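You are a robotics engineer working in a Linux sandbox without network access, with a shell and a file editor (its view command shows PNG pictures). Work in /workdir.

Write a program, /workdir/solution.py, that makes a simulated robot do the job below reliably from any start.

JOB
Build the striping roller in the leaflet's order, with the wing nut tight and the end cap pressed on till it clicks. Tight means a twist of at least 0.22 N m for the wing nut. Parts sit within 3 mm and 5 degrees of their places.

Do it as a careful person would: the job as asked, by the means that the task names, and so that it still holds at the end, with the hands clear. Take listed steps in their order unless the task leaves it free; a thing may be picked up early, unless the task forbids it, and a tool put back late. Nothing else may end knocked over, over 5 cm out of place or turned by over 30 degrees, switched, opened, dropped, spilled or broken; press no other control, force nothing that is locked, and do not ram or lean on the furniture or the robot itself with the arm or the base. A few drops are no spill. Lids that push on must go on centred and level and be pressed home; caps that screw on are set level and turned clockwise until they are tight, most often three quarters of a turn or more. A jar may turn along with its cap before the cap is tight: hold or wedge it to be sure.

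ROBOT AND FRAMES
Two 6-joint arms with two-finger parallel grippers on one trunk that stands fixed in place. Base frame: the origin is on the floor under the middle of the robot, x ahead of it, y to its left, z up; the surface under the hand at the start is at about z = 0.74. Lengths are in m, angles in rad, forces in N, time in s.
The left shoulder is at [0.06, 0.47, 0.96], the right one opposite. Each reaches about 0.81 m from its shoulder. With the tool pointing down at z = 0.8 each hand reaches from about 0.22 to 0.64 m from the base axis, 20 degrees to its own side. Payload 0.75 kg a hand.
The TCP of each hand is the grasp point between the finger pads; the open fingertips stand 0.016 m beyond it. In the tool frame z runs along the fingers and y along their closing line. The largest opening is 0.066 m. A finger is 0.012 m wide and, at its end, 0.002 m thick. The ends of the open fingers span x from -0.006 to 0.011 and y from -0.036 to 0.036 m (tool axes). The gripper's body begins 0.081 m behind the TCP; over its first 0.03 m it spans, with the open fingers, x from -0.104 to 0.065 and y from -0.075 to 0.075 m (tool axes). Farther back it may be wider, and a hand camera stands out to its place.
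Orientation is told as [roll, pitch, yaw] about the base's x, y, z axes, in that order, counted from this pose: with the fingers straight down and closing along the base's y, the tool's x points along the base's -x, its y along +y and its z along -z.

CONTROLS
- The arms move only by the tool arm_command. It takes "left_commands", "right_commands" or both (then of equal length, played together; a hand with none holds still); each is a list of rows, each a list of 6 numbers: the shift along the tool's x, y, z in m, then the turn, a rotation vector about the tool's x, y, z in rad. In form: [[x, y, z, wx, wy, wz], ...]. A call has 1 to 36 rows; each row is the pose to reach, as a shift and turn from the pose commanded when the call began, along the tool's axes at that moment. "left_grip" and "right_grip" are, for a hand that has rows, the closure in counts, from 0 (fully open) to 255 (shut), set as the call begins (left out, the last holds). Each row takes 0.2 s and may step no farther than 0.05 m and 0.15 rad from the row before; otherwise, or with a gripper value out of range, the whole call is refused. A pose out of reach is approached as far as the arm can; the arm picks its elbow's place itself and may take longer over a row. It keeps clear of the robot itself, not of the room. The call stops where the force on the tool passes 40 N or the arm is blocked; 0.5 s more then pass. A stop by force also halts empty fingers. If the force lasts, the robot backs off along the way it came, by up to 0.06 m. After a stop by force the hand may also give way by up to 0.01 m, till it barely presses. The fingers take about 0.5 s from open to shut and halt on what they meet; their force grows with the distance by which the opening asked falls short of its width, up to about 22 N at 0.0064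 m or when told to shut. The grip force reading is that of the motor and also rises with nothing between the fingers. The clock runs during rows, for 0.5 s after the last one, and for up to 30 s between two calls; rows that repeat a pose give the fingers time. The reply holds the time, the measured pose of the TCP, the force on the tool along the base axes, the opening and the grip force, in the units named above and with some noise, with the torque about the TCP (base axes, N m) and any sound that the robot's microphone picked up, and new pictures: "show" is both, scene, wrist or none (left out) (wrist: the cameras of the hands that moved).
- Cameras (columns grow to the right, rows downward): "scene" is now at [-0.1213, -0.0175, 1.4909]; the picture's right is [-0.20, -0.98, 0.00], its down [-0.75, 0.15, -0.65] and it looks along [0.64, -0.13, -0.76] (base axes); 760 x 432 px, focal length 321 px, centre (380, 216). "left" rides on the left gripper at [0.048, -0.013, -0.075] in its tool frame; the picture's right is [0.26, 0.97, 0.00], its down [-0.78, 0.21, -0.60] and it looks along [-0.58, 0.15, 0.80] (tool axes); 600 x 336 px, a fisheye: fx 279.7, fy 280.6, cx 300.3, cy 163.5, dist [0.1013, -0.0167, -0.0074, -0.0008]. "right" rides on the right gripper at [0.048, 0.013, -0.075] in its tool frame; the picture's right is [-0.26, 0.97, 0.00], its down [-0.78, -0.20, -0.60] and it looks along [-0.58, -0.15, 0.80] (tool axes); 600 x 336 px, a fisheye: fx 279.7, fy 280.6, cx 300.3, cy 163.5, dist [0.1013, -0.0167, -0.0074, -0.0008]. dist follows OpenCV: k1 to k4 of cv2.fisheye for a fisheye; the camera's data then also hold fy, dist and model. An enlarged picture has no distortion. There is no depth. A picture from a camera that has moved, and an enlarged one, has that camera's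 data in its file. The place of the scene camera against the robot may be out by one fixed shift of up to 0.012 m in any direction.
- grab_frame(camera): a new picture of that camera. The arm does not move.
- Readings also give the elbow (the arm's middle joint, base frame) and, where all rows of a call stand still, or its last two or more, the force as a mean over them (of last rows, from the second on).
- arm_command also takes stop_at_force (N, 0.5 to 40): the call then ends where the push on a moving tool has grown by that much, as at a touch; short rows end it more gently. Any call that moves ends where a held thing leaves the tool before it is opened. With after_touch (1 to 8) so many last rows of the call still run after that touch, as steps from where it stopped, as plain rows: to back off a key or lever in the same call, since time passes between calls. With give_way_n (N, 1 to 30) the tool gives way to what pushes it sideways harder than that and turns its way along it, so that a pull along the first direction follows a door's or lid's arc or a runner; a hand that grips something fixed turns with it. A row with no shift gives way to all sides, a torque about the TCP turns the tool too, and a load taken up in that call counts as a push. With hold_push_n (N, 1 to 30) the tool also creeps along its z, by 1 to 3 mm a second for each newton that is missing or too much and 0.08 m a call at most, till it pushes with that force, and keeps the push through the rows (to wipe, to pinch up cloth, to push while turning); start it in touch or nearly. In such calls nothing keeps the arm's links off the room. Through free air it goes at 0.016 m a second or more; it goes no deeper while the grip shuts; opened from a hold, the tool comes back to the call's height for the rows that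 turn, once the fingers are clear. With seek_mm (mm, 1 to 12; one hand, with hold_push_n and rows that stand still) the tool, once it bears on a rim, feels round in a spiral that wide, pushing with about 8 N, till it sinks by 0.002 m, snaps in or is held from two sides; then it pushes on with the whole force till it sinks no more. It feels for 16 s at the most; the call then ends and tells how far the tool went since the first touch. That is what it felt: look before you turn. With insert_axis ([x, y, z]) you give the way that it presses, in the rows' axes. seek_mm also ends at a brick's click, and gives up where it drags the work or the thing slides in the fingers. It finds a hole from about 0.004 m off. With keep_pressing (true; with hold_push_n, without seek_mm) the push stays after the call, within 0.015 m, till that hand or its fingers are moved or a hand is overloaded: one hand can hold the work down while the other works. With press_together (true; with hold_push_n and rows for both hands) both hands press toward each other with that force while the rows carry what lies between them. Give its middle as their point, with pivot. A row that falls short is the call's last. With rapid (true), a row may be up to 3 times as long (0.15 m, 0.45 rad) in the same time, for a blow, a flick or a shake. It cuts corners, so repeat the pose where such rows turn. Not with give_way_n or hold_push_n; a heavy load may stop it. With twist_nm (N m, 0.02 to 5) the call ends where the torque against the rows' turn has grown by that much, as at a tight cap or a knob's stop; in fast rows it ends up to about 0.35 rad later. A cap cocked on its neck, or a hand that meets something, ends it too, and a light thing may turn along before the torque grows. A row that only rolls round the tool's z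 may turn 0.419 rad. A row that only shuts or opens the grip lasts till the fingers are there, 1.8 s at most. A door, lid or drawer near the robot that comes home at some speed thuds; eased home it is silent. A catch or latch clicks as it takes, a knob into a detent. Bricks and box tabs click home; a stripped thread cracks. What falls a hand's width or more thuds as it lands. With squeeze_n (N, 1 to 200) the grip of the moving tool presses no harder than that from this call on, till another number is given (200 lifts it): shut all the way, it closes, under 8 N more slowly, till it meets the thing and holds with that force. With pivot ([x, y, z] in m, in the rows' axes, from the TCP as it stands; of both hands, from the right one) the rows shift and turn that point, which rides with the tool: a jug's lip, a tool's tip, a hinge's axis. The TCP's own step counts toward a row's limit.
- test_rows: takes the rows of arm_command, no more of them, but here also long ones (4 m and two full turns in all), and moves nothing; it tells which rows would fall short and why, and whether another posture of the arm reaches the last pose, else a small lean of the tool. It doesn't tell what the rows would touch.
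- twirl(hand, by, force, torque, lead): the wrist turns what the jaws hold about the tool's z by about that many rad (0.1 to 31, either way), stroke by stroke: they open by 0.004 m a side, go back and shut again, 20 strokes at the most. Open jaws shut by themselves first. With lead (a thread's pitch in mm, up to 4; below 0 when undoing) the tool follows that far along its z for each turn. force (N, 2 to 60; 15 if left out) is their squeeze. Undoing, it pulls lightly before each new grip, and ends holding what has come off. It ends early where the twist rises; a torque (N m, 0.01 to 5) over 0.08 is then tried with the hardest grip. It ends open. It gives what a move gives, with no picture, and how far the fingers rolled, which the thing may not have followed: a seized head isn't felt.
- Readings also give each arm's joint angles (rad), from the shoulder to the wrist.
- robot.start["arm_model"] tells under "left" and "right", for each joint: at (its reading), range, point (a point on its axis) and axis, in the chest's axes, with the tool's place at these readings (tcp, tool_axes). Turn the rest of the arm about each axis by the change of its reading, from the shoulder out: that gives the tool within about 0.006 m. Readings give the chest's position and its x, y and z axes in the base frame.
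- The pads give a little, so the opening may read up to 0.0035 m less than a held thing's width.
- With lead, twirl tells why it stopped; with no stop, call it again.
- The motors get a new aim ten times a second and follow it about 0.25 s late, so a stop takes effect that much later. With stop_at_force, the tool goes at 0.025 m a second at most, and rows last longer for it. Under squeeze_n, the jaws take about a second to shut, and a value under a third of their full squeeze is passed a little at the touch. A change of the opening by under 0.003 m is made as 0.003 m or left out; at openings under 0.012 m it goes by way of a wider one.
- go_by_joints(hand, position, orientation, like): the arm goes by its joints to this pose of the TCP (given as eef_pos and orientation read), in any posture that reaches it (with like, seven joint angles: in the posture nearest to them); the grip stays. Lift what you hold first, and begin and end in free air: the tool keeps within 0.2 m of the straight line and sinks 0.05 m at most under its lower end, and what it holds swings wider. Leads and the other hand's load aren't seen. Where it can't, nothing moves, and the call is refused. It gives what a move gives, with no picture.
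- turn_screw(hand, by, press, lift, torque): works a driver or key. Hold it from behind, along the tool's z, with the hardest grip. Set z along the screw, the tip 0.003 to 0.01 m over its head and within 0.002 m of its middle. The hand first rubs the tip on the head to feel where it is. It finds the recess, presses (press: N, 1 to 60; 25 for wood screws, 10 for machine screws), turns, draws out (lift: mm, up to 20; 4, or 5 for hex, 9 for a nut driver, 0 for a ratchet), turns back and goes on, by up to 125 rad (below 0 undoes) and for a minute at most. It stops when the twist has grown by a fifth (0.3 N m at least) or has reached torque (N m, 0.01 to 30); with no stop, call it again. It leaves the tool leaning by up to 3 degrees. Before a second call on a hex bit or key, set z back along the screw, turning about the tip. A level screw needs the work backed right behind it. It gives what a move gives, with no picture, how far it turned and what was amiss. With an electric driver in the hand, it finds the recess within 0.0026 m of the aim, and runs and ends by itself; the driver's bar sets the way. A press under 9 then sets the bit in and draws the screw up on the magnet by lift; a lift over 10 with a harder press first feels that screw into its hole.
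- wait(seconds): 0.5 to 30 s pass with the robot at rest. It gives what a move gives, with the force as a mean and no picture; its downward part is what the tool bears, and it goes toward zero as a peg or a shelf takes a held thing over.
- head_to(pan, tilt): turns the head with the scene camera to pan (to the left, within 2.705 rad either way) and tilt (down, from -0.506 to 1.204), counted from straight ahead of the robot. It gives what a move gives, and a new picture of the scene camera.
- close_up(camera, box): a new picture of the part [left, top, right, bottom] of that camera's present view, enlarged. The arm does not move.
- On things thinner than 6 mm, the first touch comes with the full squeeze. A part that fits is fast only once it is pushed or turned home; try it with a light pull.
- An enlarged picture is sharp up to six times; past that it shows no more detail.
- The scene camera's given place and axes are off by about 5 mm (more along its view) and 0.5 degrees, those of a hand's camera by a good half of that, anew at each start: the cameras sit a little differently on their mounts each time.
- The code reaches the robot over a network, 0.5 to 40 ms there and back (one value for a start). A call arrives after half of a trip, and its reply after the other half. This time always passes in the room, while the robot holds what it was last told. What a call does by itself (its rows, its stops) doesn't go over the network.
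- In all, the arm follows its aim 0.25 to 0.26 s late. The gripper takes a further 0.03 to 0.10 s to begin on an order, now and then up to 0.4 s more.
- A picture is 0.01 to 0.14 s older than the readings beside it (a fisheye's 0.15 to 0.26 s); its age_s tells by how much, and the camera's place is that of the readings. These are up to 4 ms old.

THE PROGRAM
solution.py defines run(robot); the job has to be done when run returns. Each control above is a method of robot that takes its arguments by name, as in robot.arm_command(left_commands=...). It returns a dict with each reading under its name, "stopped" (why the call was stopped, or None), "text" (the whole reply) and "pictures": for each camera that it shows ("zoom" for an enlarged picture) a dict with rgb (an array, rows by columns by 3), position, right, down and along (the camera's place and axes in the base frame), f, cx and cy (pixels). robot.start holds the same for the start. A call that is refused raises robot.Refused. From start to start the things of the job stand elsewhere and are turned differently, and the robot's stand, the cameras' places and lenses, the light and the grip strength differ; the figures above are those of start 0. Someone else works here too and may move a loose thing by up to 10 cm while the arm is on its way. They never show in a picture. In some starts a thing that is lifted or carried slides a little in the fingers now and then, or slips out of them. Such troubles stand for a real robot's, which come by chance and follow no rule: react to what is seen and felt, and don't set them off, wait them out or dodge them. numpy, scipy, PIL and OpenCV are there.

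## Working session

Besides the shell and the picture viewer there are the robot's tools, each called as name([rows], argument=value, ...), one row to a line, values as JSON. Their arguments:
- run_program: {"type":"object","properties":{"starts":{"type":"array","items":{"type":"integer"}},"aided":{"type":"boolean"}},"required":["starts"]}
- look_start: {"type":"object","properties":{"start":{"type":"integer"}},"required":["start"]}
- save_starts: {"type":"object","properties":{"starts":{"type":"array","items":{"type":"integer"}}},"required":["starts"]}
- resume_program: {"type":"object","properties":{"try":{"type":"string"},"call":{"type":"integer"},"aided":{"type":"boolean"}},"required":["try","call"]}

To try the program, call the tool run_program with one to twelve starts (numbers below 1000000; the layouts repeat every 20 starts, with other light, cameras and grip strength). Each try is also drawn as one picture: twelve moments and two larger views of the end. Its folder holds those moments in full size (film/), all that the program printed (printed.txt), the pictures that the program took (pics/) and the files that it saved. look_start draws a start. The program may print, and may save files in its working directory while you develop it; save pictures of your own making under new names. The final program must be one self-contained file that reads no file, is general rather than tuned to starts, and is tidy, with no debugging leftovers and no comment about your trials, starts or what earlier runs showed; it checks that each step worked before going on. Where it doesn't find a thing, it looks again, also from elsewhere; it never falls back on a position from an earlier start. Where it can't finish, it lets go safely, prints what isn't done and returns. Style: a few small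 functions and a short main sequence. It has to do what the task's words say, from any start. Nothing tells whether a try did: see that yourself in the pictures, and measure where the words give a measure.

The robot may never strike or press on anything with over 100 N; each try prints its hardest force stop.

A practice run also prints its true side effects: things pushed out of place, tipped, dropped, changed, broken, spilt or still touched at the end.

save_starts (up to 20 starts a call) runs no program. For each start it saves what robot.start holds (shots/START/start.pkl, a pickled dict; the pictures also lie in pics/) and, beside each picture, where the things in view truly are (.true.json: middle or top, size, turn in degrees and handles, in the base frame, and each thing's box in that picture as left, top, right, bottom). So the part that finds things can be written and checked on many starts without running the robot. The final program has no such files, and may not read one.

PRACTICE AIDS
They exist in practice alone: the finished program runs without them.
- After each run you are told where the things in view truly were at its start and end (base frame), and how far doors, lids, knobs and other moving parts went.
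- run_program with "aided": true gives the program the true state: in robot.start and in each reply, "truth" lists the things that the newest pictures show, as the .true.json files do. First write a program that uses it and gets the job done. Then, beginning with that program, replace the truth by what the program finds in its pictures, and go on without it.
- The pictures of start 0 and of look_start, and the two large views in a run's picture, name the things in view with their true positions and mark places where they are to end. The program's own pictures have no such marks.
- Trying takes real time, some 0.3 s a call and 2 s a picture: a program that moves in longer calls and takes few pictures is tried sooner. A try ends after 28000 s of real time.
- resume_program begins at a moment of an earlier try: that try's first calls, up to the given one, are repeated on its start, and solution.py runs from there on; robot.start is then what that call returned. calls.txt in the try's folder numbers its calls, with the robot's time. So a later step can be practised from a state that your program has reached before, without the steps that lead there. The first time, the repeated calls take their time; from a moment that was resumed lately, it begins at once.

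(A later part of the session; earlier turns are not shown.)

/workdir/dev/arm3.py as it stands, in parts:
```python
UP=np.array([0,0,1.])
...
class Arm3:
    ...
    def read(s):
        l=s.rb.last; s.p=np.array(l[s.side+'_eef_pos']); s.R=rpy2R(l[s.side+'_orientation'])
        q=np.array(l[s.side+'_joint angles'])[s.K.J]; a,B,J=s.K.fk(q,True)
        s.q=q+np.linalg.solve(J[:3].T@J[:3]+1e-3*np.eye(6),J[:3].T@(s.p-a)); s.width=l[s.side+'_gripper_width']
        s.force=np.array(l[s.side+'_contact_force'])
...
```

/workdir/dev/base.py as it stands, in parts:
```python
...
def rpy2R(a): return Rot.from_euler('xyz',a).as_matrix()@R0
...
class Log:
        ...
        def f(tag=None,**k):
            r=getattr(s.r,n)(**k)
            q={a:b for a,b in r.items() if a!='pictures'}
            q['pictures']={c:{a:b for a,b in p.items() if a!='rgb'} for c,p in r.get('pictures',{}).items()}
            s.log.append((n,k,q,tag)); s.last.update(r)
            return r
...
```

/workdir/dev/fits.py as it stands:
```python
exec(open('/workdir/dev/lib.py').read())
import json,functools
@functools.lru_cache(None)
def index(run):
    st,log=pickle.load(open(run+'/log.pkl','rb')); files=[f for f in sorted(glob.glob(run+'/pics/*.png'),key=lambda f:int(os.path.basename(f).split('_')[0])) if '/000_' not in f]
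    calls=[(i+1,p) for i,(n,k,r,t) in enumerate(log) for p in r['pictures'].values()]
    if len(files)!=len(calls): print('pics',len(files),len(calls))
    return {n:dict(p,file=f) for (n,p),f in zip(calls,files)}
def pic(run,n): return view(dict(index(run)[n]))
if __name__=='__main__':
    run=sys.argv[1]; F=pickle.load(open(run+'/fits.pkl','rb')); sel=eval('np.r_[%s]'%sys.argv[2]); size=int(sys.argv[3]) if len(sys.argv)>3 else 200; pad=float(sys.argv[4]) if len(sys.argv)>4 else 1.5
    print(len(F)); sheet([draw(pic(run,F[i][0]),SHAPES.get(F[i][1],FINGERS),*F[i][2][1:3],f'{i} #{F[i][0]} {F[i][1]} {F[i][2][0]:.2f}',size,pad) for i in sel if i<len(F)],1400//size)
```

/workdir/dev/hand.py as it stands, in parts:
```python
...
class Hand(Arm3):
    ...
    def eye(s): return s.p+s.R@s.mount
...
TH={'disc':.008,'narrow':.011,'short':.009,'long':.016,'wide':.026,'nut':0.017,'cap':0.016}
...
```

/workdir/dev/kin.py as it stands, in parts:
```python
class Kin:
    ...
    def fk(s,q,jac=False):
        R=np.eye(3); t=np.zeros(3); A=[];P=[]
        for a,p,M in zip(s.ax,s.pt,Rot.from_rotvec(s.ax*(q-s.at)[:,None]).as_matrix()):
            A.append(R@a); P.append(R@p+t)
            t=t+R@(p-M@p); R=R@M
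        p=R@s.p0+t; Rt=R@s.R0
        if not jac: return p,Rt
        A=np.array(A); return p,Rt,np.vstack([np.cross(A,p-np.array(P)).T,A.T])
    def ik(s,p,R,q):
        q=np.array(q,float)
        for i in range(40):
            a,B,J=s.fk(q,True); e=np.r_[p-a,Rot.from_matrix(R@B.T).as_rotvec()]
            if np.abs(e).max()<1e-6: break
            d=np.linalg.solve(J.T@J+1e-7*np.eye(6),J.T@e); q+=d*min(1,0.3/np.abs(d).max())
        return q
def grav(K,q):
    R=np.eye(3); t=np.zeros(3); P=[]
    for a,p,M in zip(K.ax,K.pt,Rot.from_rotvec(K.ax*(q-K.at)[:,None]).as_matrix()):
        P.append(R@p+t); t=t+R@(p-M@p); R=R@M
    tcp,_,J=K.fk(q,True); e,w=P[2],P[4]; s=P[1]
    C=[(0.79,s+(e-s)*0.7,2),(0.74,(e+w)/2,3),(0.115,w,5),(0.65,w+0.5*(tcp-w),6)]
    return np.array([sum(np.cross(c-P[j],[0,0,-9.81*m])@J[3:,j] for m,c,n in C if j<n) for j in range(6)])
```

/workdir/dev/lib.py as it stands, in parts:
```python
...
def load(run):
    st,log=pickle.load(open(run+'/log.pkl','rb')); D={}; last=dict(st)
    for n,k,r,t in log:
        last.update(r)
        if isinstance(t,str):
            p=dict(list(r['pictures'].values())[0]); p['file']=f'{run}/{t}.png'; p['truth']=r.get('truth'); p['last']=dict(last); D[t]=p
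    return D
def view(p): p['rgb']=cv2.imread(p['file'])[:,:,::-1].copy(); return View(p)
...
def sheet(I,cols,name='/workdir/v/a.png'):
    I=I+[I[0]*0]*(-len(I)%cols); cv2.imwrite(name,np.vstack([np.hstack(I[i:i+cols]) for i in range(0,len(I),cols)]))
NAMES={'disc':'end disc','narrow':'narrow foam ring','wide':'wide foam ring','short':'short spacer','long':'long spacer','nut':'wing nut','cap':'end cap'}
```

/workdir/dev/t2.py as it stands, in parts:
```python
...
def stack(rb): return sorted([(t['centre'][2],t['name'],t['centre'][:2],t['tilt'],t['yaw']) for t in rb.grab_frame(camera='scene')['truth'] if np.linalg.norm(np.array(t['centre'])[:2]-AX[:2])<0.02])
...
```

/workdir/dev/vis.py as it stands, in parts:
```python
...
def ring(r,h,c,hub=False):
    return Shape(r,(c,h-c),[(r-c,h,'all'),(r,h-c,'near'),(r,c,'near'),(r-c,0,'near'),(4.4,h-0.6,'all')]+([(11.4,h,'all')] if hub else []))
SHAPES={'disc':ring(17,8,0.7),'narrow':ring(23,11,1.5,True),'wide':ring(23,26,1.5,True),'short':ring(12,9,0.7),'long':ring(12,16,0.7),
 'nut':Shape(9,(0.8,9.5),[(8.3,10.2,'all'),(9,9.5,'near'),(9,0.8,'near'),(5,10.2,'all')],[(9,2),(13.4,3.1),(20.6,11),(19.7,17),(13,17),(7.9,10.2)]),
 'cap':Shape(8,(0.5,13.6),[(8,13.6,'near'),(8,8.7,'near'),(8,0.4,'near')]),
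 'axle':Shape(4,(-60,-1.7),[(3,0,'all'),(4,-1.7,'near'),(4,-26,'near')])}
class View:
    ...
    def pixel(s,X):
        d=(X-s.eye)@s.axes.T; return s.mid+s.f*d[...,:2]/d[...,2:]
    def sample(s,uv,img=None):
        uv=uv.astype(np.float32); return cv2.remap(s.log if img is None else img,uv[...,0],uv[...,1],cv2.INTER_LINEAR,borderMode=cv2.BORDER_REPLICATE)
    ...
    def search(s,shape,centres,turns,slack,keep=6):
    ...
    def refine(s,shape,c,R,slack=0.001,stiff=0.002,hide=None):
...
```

```bash
cd /workdir; grep -v "'stops so far: 1, the hardest at 40 N'\]" runs/030_start1/log.txt | cut -c1-220 | tail -22; cat > /tmp/c.py <<'E'
exec(open('/workdir/dev/lib.py').read())
st,log=pickle.load(open('runs/030_start1/log.pkl','rb'))
for i in range(162,174):
    n,k,r,t=log[i]
    if n=='arm_command': print(i+1,t[0],len(k[t[0]+'_commands']),r['right_eef_pos'],t[1],r['right_contact_force'],r['left_eef_pos'],r['clock'],r['stopped'])
F=pickle.load(open('runs/030_start1/fits.pkl','rb')); print([(i,f[0],f[1]) for i,f in enumerate(F) if f[0]>150])
E
python3 /tmp/c.py
```

```text
  far right cap 0.82 [12.6581 -6.7934  0.9261] [ 0.0858 -0.072   0.9937] 54
  held 0.78 0.0145 [-0.4378  0.6648  1.6347] [ 0.0908 -0.0581  0.9942] ([0.428, 0.065, 0.793], 2, -136.0)
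   >> 169 ['stops so far: 1, the hardest at 40 N', 'stopped in row 4 (right hand): the force on the tool passed its limit at 40 N (the readings are from after the stop); the commanded pose is now the measured one']
   0 [0.69 0.35 0.44 0.5 ] e [2.5 0.8] gap 16.8 lean [0.3 0.1] T [  4.7  -0.4 -24. ] 0
     settle 9
   1 [0.69 0.47 0.41 0.49] e [-1.9  3.3] gap 1.0 lean [ 0.5 -0. ] T [  2.2  -3.5 -10. ] 1
     settle 10
   2 [0.69 0.52 0.55 0.49] e [-4.4 -3.4] gap 2.1 lean [-1.2  0.6] T [  4.7  -6.8 -13. ] 1
     settle 6
   3 [0.69 0.43 0.61 0.44] e [-5.4  0.2] gap 1.1 lean [-0.1  0.3] T [  9.8  -1.9 -15. ] 1
     settle 6
   4 [0.7  0.38 0.51 0.49] e [-4.8  4.5] gap -0.0 lean [0.1 0.1] T [ 15.6  -2.6 -17. ] 1
0 [0.67 0.43 0.65 0.43] [-6.4  4.4  0.4] gap 0.1 [-0.7  0.2 10.9] [1.3, 1.5, 2.5] ([0.593, -0.045, 0.951], 1, -157.0) [0.541, -0.103, 0.84]
1 [0.7  0.48 0.53 0.51] [-4.9 -1.8 -0.3] gap -2.3 [-0.8  0.7 10.1] [0.7, 1.1, 3.4] ([0.592, -0.044, 0.945], 1, -157.0) [0.541, -0.103, 0.84]
2 [0.67 0.49 0.4  0.47] [-5.  -2.1 -0.4] gap -1.7 [ 0.1  0.  10.6] [0.4, 0.9, 2.1] ([0.593, -0.044, 0.941], 1, -157.0) [0.541, -0.103, 0.84]
3 [0.69 0.43 0.51 0.43] [ 1.9 -4.6 -0.5] gap -1.3 [ 0.3 -0.5 10.1] [1.1, 0.0, 3.1] ([0.593, -0.044, 0.935], 1, -157.0) [0.541, -0.103, 0.84]
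4 [0.67 0.47 0.41 0.52] [ 4.3 -0.9 -0. ] gap -9.2 [ 0.8 -1.2 11.7] [-0.1, -0.8, 4.3] ([0.593, -0.044, 0.932], 0, -157.0) [0.541, -0.103, 0.84]
5 [0.62 0.47 0.37 0.37] [1.5 4.  0.5] gap -14.6 [ 2.1 -0.7 16.8] [1.1, 1.8, 8.7] ([0.594, -0.043, 0.932], 1, -157.0) [0.541, -0.102, 0.84]
6 [0.65 0.47 0.63 0.5 ] [-1.3  1.8  0.2] gap -20.1 [ 4.3 -0.3 21.7] [3.7, 1.8, 9.4] ([0.595, -0.042, 0.932], 1, -157.0) [0.541, -0.102, 0.841]
7 [0.67 0.41 0.61 0.41] [-0.1 -3.1 -0.4] gap -19.4 [ 6.5  1.2 29.4] [5.8, 4.3, 13.5] ([0.597, -0.04, 0.935], 2, -157.0) [0.542, -0.101, 0.841]
8 [0.71 0.37 0.58 0.48] [-1.7  2.6  0.3] gap -21.0 [ 7.7  1.  34.3] [4.6, 3.7, 15.0] ([0.598, -0.039, 0.935], 3, -157.0) [0.541, -0.101, 0.841]
  let go [(0.916, 'wing nut', [0.604, -0.039], 0, -152.0)]
164 right 5 [0.4374, 0.0584, 0.7736] [0.4425 0.0624 0.7824] [-2.7, -4.6, 4.0] [0.5105, 0.0779, 0.9522] 260.6 None
166 right 5 [0.4376, 0.059, 0.7733] [0.4425 0.0624 0.7824] [-4.1, -5.3, 3.6] [0.5105, 0.0778, 0.9521] 262.7 None
167 right 6 [0.4342, 0.053, 0.8062] [0.4418 0.0624 0.8497] [6.4, 8.0, -12.2] [0.5116, 0.0776, 0.9539] 264.6 None
169 right 9 [0.4282, 0.0414, 0.8048] [0.4373 0.0534 1.0086] [2.7, 3.1, -1.0] [0.5113, 0.0774, 0.9541] 266.1 stopped in row 4 (right hand): the force on the tool passed its limit at 40 N (the readings are from after the stop); the commanded pose is now the measured one
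170 right 11 [0.6108, -0.0532, 0.9878] [ 0.6131 -0.0506  0.9881] [-11.2, -8.2, -1.8] [0.5119, 0.0772, 0.9553] 268.8 None
171 right 4 [0.6032, -0.0509, 0.9715] [ 0.6031 -0.0494  0.9677] [1.9, 2.2, 2.1] [0.5119, 0.0773, 0.9552] 270.1 None
174 right 6 [0.6046, -0.0496, 0.9677] [ 0.6052 -0.0477  0.9642] [-2.2, -2.3, 1.5] [0.5118, 0.0773, 0.955] 272.2 None
[(69, 156, 'axle'), (70, 159, 'cap'), (71, 161, 'cap'), (72, 163, 'cap'), (73, 165, 'cap'), (74, 168, 'cap'), (75, 172, 'cap'), (76, 172, 'axle'), (77, 173, 'cap'), (78, 173, 'axle'), (79, 183, 'cap'), (80, 183, 'axle'), (81, 184, 'cap'), (82, 184, 'axle'), (83, 195, 'cap'), (84, 195, 'axle'), (85, 196, 'cap'), (86, 196, 'axle'), (87, 203, 'cap'), (88, 203, 'axle'), (89, 204, 'cap'), (90, 204, 'axle'), (91, 211, 'cap'), (92, 211, 'axle'), (93, 212, 'cap'), (94, 212, 'axle'), (95, 214, 'cap'), (96, 214, 'axle'), (97, 215, 'cap'), (98, 215, 'axle'), (99, 217, 'cap'), (100, 217, 'axle'), (101, 218, 'cap'), (102, 218, 'axle'), (103, 220, 'cap'), (104, 220, 'axle'), (105, 221, 'cap'), (106, 221, 'axle'), (107, 223, 'cap'), (108, 223, 'axle'), (109, 224, 'cap'), (110, 224, 'axle'), (111, 226, 'cap'), (112, 226, 'axle'), (113, 227, 'cap'), (114, 227, 'axle'), (115, 229, 'cap'), (116, 229, 'axle'), (117, 230, 'cap'), (118, 230, 'axle'), (119, 232, 'cap'), (120, 232, 'axle'), (121, 233, 'cap'), (122, 233, 'axle'), (123, 235, 'cap'), (124, 235, 'axle'), (125, 236, 'cap'), (126, 236, 'axle'), (127, 238, 'cap'), (128, 238, 'axle'), (129, 239, 'cap'), (130, 239, 'axle')]
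```

```bash
cd /workdir; cat > /tmp/c.py <<'E'
exec(open('/workdir/dev/lib.py').read())
for run in ('runs/030_start1','runs/024_start2','runs/024_start3'):
    st,log=pickle.load(open(run+'/log.pkl','rb')); K=Kin(st,'right'); X=[];Y=[];G=[]
    for n,k,r,t in log:
        if n=='arm_command' and t[0]=='right' and not r['stopped']:
            q=np.array(r['right_joint angles'])[K.J]; p=np.array(r['right_eef_pos']); q=K.ik(p,rpy2R(r['right_orientation']),q); qc=K.ik(t[1],t[2],q); J=K.fk(q,True)[2]
            if abs(q[4])<0.12: continue
            X.append(qc-q); Y.append(-J.T@np.r_[r['right_contact_force'],r['right_wrist_torque']]); G.append(grav(K,q))
    X,Y,G=map(np.array,(X,Y,G)); print(run,len(X))
    for j in range(6):
        A=np.c_[Y[:,j],G[:,j],np.ones(len(X))]; s=np.linalg.lstsq(A,X[:,j]*1000,rcond=None)[0]; print(j,'mrad/Nm',s,'res',np.std(A@s-X[:,j]*1000).round(2),'tau rng',np.percentile(Y[:,j],[2,10,90,98]))
E
python3 /tmp/c.py; python3 dev/fits.py runs/030_start1 "70:79,81,83,85" 280 2.2
```

```text
runs/030_start1 108
0 mrad/Nm [10.3134  0.      1.2418] res 4.66 tau rng [-0.7875 -0.4812  0.4108  0.6164]
1 mrad/Nm [  3.953    3.5104 -34.2152] res 12.64 tau rng [-2.6422 -0.6566  2.3557  7.4186]
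2 mrad/Nm [ 2.7809 -6.6512 10.7585] res 7.01 tau rng [-2.7295 -1.6603  2.5947  5.4318]
3 mrad/Nm [   6.6121 2661.8322    0.5569] res 5.69 tau rng [-0.2668 -0.1189  0.0786  0.1186]
4 mrad/Nm [   2.5809 -236.646   111.6586] res 8.75 tau rng [-1.9254 -0.9562  1.0718  2.2356]
5 mrad/Nm [    38.8686 105563.5341      3.2447] res 7.62 tau rng [-0.1755 -0.0662  0.0588  0.0959]
runs/024_start2 277
0 mrad/Nm [2.2825 0.     0.0977] res 2.46 tau rng [-0.7501 -0.5499  0.4257  0.8289]
1 mrad/Nm [  4.4244   0.4662 -16.8993] res 8.08 tau rng [-2.6773 -1.1049  1.9619  2.2783]
2 mrad/Nm [ 2.6627 -0.9026 -7.7131] res 5.93 tau rng [-3.1979 -1.8355  1.8572  2.755 ]
3 mrad/Nm [  -3.6602 1925.2221    0.0235] res 6.96 tau rng [-0.155  -0.0857  0.083   0.1283]
4 mrad/Nm [ -0.3133 -53.8021  23.3781] res 5.32 tau rng [-2.2506 -1.0525  0.7678  2.016 ]
5 mrad/Nm [    52.5675 130729.3997    -24.0793] res 6.87 tau rng [-0.0731 -0.0472  0.0497  0.0735]
runs/024_start3 305
0 mrad/Nm [ 1.4954  0.     -0.1033] res 2.07 tau rng [-0.7995 -0.4851  0.4182  0.6787]
1 mrad/Nm [  5.3892  -0.542  -12.9123] res 9.23 tau rng [-2.5382 -1.088   1.8139  2.2144]
2 mrad/Nm [ 2.1361  0.7989 -6.8478] res 5.85 tau rng [-2.9067 -1.7093  1.7328  2.676 ]
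3 mrad/Nm [  -0.6603 2097.3209    1.4482] res 5.02 tau rng [-0.1535 -0.0895  0.0932  0.1496]
4 mrad/Nm [  -0.7871  308.7536 -139.609 ] res 5.05 tau rng [-2.1882 -1.158   0.8632  2.2082]
5 mrad/Nm [     45.6017 -158875.3643     -28.2185] res 5.88 tau rng [-0.0645 -0.0468  0.05    0.0633]
131
```

View /workdir/v/a.png

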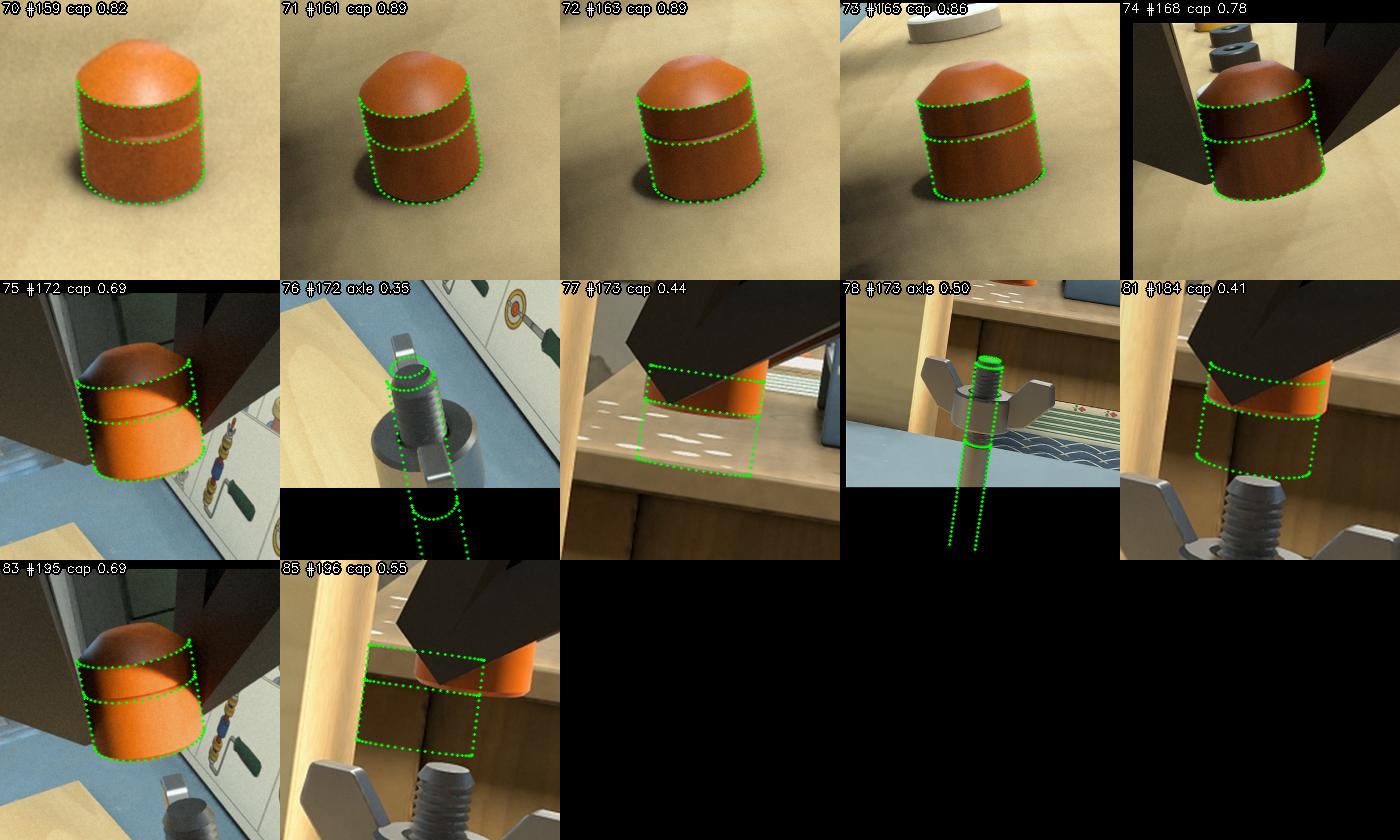

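```bash
cd /workdir; cat > /tmp/s.py <<'E'
exec(open('/workdir/dev/lib.py').read())
I=[]
for k in range(10):
    D=load(f'runs/016_start{k}'); V=view(D['scene2'])
    x,y=np.meshgrid(np.arange(0.85,0.15,-0.002),np.arange(0.45,-0.35,-0.002),indexing='ij')
    I.append(V.sample(V.pixel(np.dstack([x,y,0*x+0.76])),V.rgb)[:,:,::-1].copy())
sheet(I,4)
E
python3 /tmp/s.py
```

```text
(no output)
```

View /workdir/v/a.png

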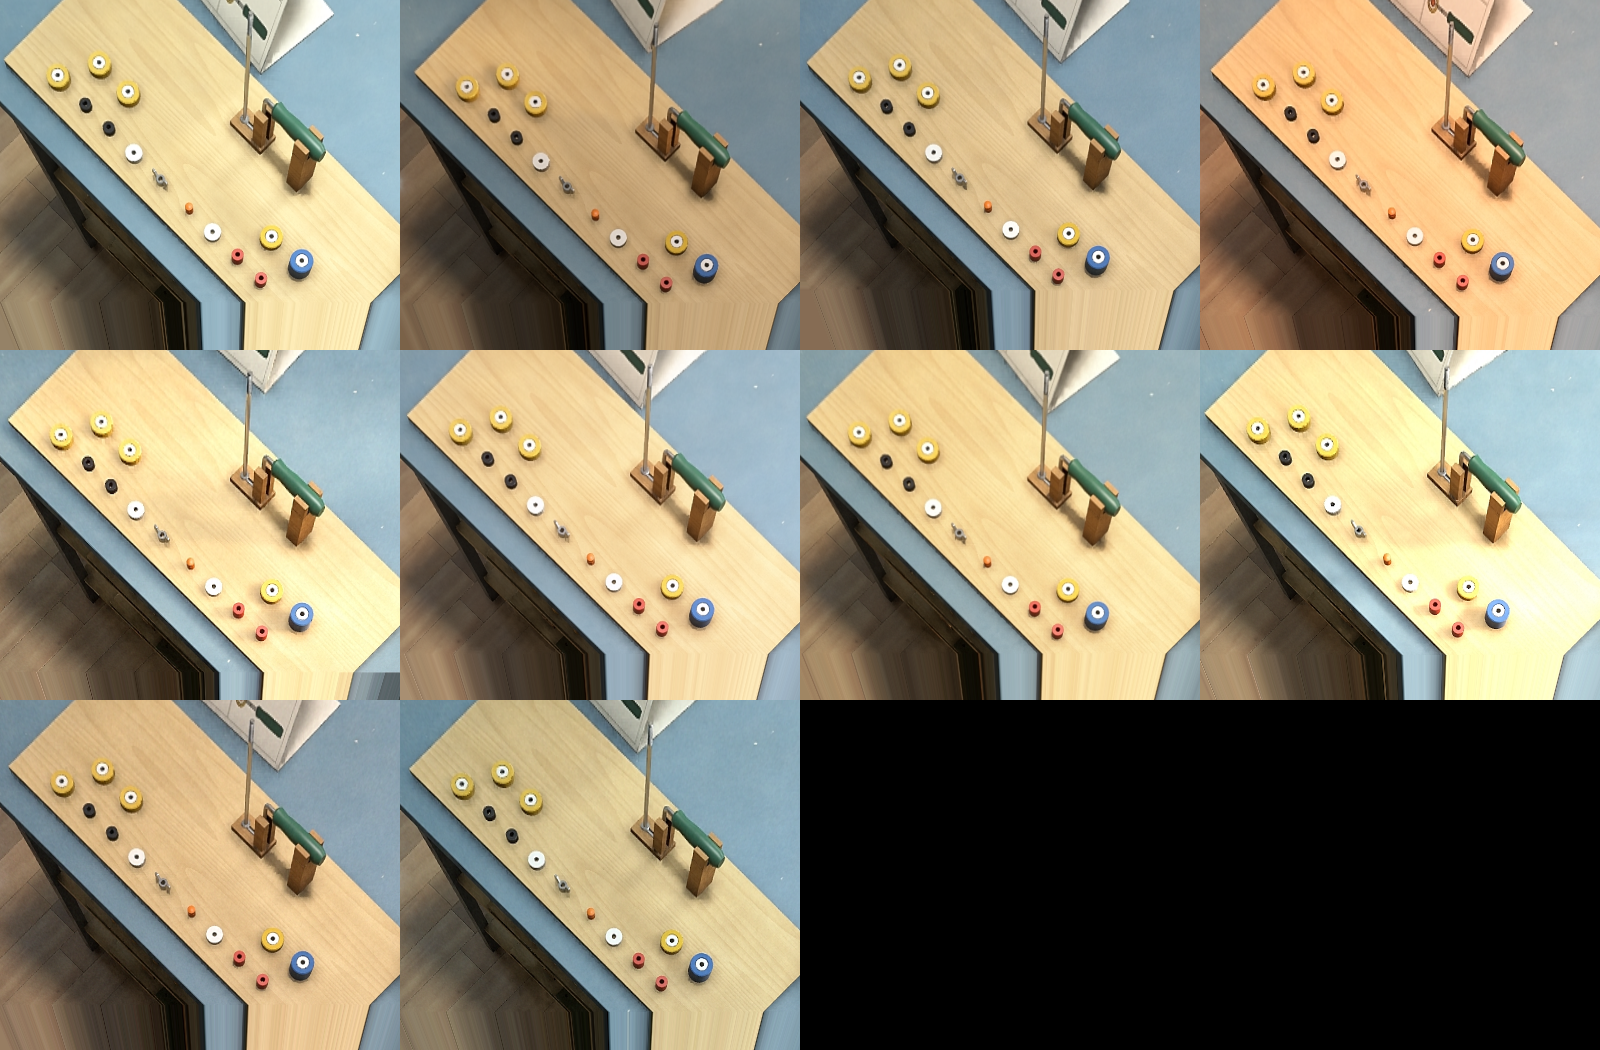

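```bash
cd /workdir; cat > /tmp/s.py <<'E'
exec(open('/workdir/dev/lib.py').read())
import collections,re
S=collections.defaultdict(list)
for run in glob.glob('runs/024*')+glob.glob('runs/023*'):
    try: F=pickle.load(open(run+'/fits.pkl','rb')); st,log=pickle.load(open(run+'/log.pkl','rb'))
    except Exception: continue
    for n,k,f in F: S[k,log[n-1][1]['camera'],'hi' if f[1][2]>0.88 else 'held' if f[1][2]>0.785 else 'lo'].append(f[0])
for k in sorted(S): print(k,len(S[k]),np.round(np.percentile(S[k],[0,5,20,50,100]),2))
E
python3 /tmp/s.py; cat runs/024*/log.txt | awk '/^[a-z]+$/{k=$1} /held/{print k,$3}' | sort | uniq -c | awk '{printf "%s %s(%s) ",$2,$3,$1}'; echo; grep -h fingers runs/0[23]*/log.txt | sort | uniq | head -30
cat > /tmp/s2.py <<'E'
exec(open('/workdir/dev/lib.py').read())
import collections
C=collections.defaultdict(list); TH={'disc':(.008,7,14),'narrow':(.011,14,20),'short':(.009,6.5,10),'long':(.016,6.5,10),'wide':(.026,14,20),'nut':(0.0102,5,8),'cap':(0.0136,0,5)}
for k in range(10):
    D=load(f'runs/016_start{k}'); V=view(D['scene2']); T=D['scene2']['truth']; sh=[]
    for t in T:
        if t['name']=='narrow foam ring':
            c=np.array(t['centre'])-0.0055*UP; f=max((V.refine(SHAPES['narrow'],c_,R,slack=0.002,stiff=0.3) for _,c_,R in V.search(SHAPES['narrow'],c+np.array([(a,b,0) for a in np.arange(-.035,.035,.002) for b in np.arange(-.035,.035,.002)]),[np.eye(3)],0.002,2)),key=lambda f:f[0]); d=f[1]-V.eye; sh.append(V.eye+d*(0.752-V.eye[2])/d[2]-c)
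    s=np.median(sh,0); print(k,np.round(s*1000),np.round(np.ptp(sh,axis=0)*1000))
    for t in T:
        kind=[a for a,b in NAMES.items() if b==t['name']]
        if not kind: continue
        kind=kind[0]; h,r0,r1=TH[kind]; c=np.r_[np.array(t['centre'])[:2]+s[:2],0.752+h]; a=np.linspace(0,6.28,24)[:,None]; ring=lambda r0,r1,z=0:np.median(V.sample(V.pixel(c+np.stack([np.cos(a)*np.linspace(r0,r1,4)/1000,np.sin(a)*np.linspace(r0,r1,4)/1000,a*np.zeros(4)+z],-1))).reshape(-1,3),0)
        bg=ring(30,40,-h); C[kind].append(ring(r0,r1)-bg)
        if kind in('narrow','wide'): C['hub'].append(ring(7,9)-bg); C['hole'].append(ring(0,2)-bg)
    a=np.linspace(0.09,0.16,10)[:,None]; P=np.array([0.605,-0.039,0.83])+s+a*np.array([-.707,-.707,0]); C['handle'].append(np.median(V.sample(V.pixel(P[None]))[0],0)-bg)
for k,v in C.items(): print(k,np.round(np.median(v,0),2),np.round(np.std(v,0),2))
E
python3 /tmp/s2.py
```

```text
('axle', 'left', 'hi') 194 [0.23 0.44 0.6  0.68 0.84]
('axle', 'right', 'hi') 173 [0.43 0.71 0.79 0.9  0.98]
('disc', 'left', 'held') 3 [0.78 0.78 0.78 0.79 0.8 ]
('disc', 'left', 'hi') 39 [0.42 0.5  0.53 0.57 0.63]
('disc', 'left', 'lo') 12 [0.72 0.73 0.74 0.76 0.83]
('disc', 'right', 'held') 10 [0.15 0.4  0.71 0.72 0.77]
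('disc', 'right', 'hi') 39 [0.58 0.61 0.64 0.74 0.79]
('disc', 'right', 'lo') 40 [0.05 0.1  0.69 0.72 0.78]
('fingers', 'left', 'held') 6 [0.85 0.85 0.85 0.86 0.87]
('fingers', 'right', 'held') 6 [0.68 0.68 0.68 0.74 0.84]
('long', 'left', 'hi') 26 [0.39 0.42 0.44 0.46 0.51]
('long', 'right', 'held') 6 [0.77 0.77 0.77 0.79 0.82]
('long', 'right', 'hi') 26 [0.6  0.63 0.68 0.71 0.76]
('long', 'right', 'lo') 24 [0.19 0.68 0.71 0.76 0.82]
('narrow', 'left', 'held') 10 [0.83 0.83 0.84 0.84 0.85]
('narrow', 'left', 'hi') 48 [0.24 0.49 0.51 0.54 0.58]
('narrow', 'left', 'lo') 40 [0.7  0.72 0.74 0.76 0.82]
('narrow', 'right', 'held') 16 [0.75 0.75 0.76 0.78 0.81]
('narrow', 'right', 'hi') 48 [0.69 0.71 0.72 0.83 0.85]
('narrow', 'right', 'lo') 64 [0.28 0.45 0.74 0.76 0.79]
('short', 'left', 'held') 8 [0.76 0.76 0.78 0.79 0.81]
('short', 'left', 'hi') 29 [0.24 0.29 0.38 0.45 0.58]
('short', 'left', 'lo') 32 [0.66 0.68 0.74 0.77 0.81]
('short', 'right', 'held') 8 [0.79 0.79 0.79 0.81 0.82]
('short', 'right', 'hi') 29 [0.65 0.67 0.69 0.71 0.79]
('short', 'right', 'lo') 32 [0.66 0.67 0.7  0.76 0.82]
('wide', 'left', 'hi') 13 [0.53 0.53 0.57 0.6  0.62]
('wide', 'right', 'held') 3 [0.8  0.8  0.81 0.81 0.83]
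('wide', 'right', 'hi') 13 [0.72 0.73 0.74 0.81 0.83]
('wide', 'right', 'lo') 12 [0.76 0.77 0.8  0.82 0.85]
disc 0.0(1) disc 0.0319(1) disc 0.032(1) disc 0.0322(1) disc 0.0323(1) disc 0.0324(1) disc 0.0326(1) disc 0.0327(1) disc 0.0329(2) long 0.0218(1) long 0.0221(2) long 0.0222(2) long 0.0223(1) narrow 0.0436(1) narrow 0.0437(2) narrow 0.044(1) narrow 0.0442(3) narrow 0.0444(2) narrow 0.0446(3) narrow 0.0448(4) narrow 0.0449(5) short 0.0214(2) short 0.0215(4) short 0.0228(4) short 0.0229(2) wide 0.0446(1) wide 0.0448(1) wide 0.0449(1) 
left fingers 0.76 [11.0634 -2.6455 15.8285]
left fingers 0.76 [11.4624  3.9594 16.2636]
left fingers 0.79 [ 8.0009  0.3342 13.564 ]
left fingers 0.79 [ 8.3581  1.5704 14.0754]
left fingers 0.85 [ 7.8105  0.9299 10.0883]
left fingers 0.86 [ 3.7727  1.1571 18.2032]
left fingers 0.86 [ 3.7982  1.2628 18.2407]
left fingers 0.86 [ 6.4031 -1.7929 15.1498]
left fingers 0.87 [ 6.5902 -1.4974 15.5284]
right fingers 0.63 [ 5.8737  1.6877 14.9389]
right fingers 0.68 [ 8.8723  0.5124 19.2996]
right fingers 0.74 [11.2665  4.6729 12.0594]
right fingers 0.82 [ 5.5315  2.3693 19.101 ]
right fingers 0.82 [ 8.7058 -0.5444 16.5902]
right fingers 0.84 [ 7.0378 -2.4634 14.7368]
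right fingers 0.85 [ 7.3448 -2.1087 14.9799]
0 [8. 4. 0.] [8. 5. 0.]
1 [-14. -11.   0.] [5. 2. 0.]
2 [4. 4. 0.] [3. 3. 0.]
3 [-10.  -4.   0.] [5. 3. 0.]
4 [-10.  -0.   0.] [4. 1. 0.]
5 [0. 1. 0.] [3. 3. 0.]
6 [-6.  4.  0.] [2. 4. 0.]
7 [1. 6. 0.] [2. 1. 0.]
8 [-4. -2.  0.] [1. 0. 0.]
9 [-9. -2.  0.] [2. 2. 0.]
disc [0.03 0.13 0.38] [0.05 0.06 0.06]
narrow [ 0.02  0.02 -0.22] [0.03 0.02 0.08]
hub [0.01 0.1  0.29] [0.13 0.1  0.11]
hole [-0.56 -0.46 -0.23] [0.27 0.29 0.31]
short [-1.03 -0.94 -0.74] [0.04 0.03 0.04]
long [-0.14 -0.61 -0.48] [0.11 0.15 0.15]
wide [-0.65 -0.27  0.19] [0.13 0.06 0.02]
nut [-0.44 -0.39 -0.21] [0.03 0.03 0.04]
cap [ 0.01 -0.24 -0.47] [0.05 0.03 0.07]
handle [-1.07 -0.61 -0.53] [0.06 0.07 0.08]
```

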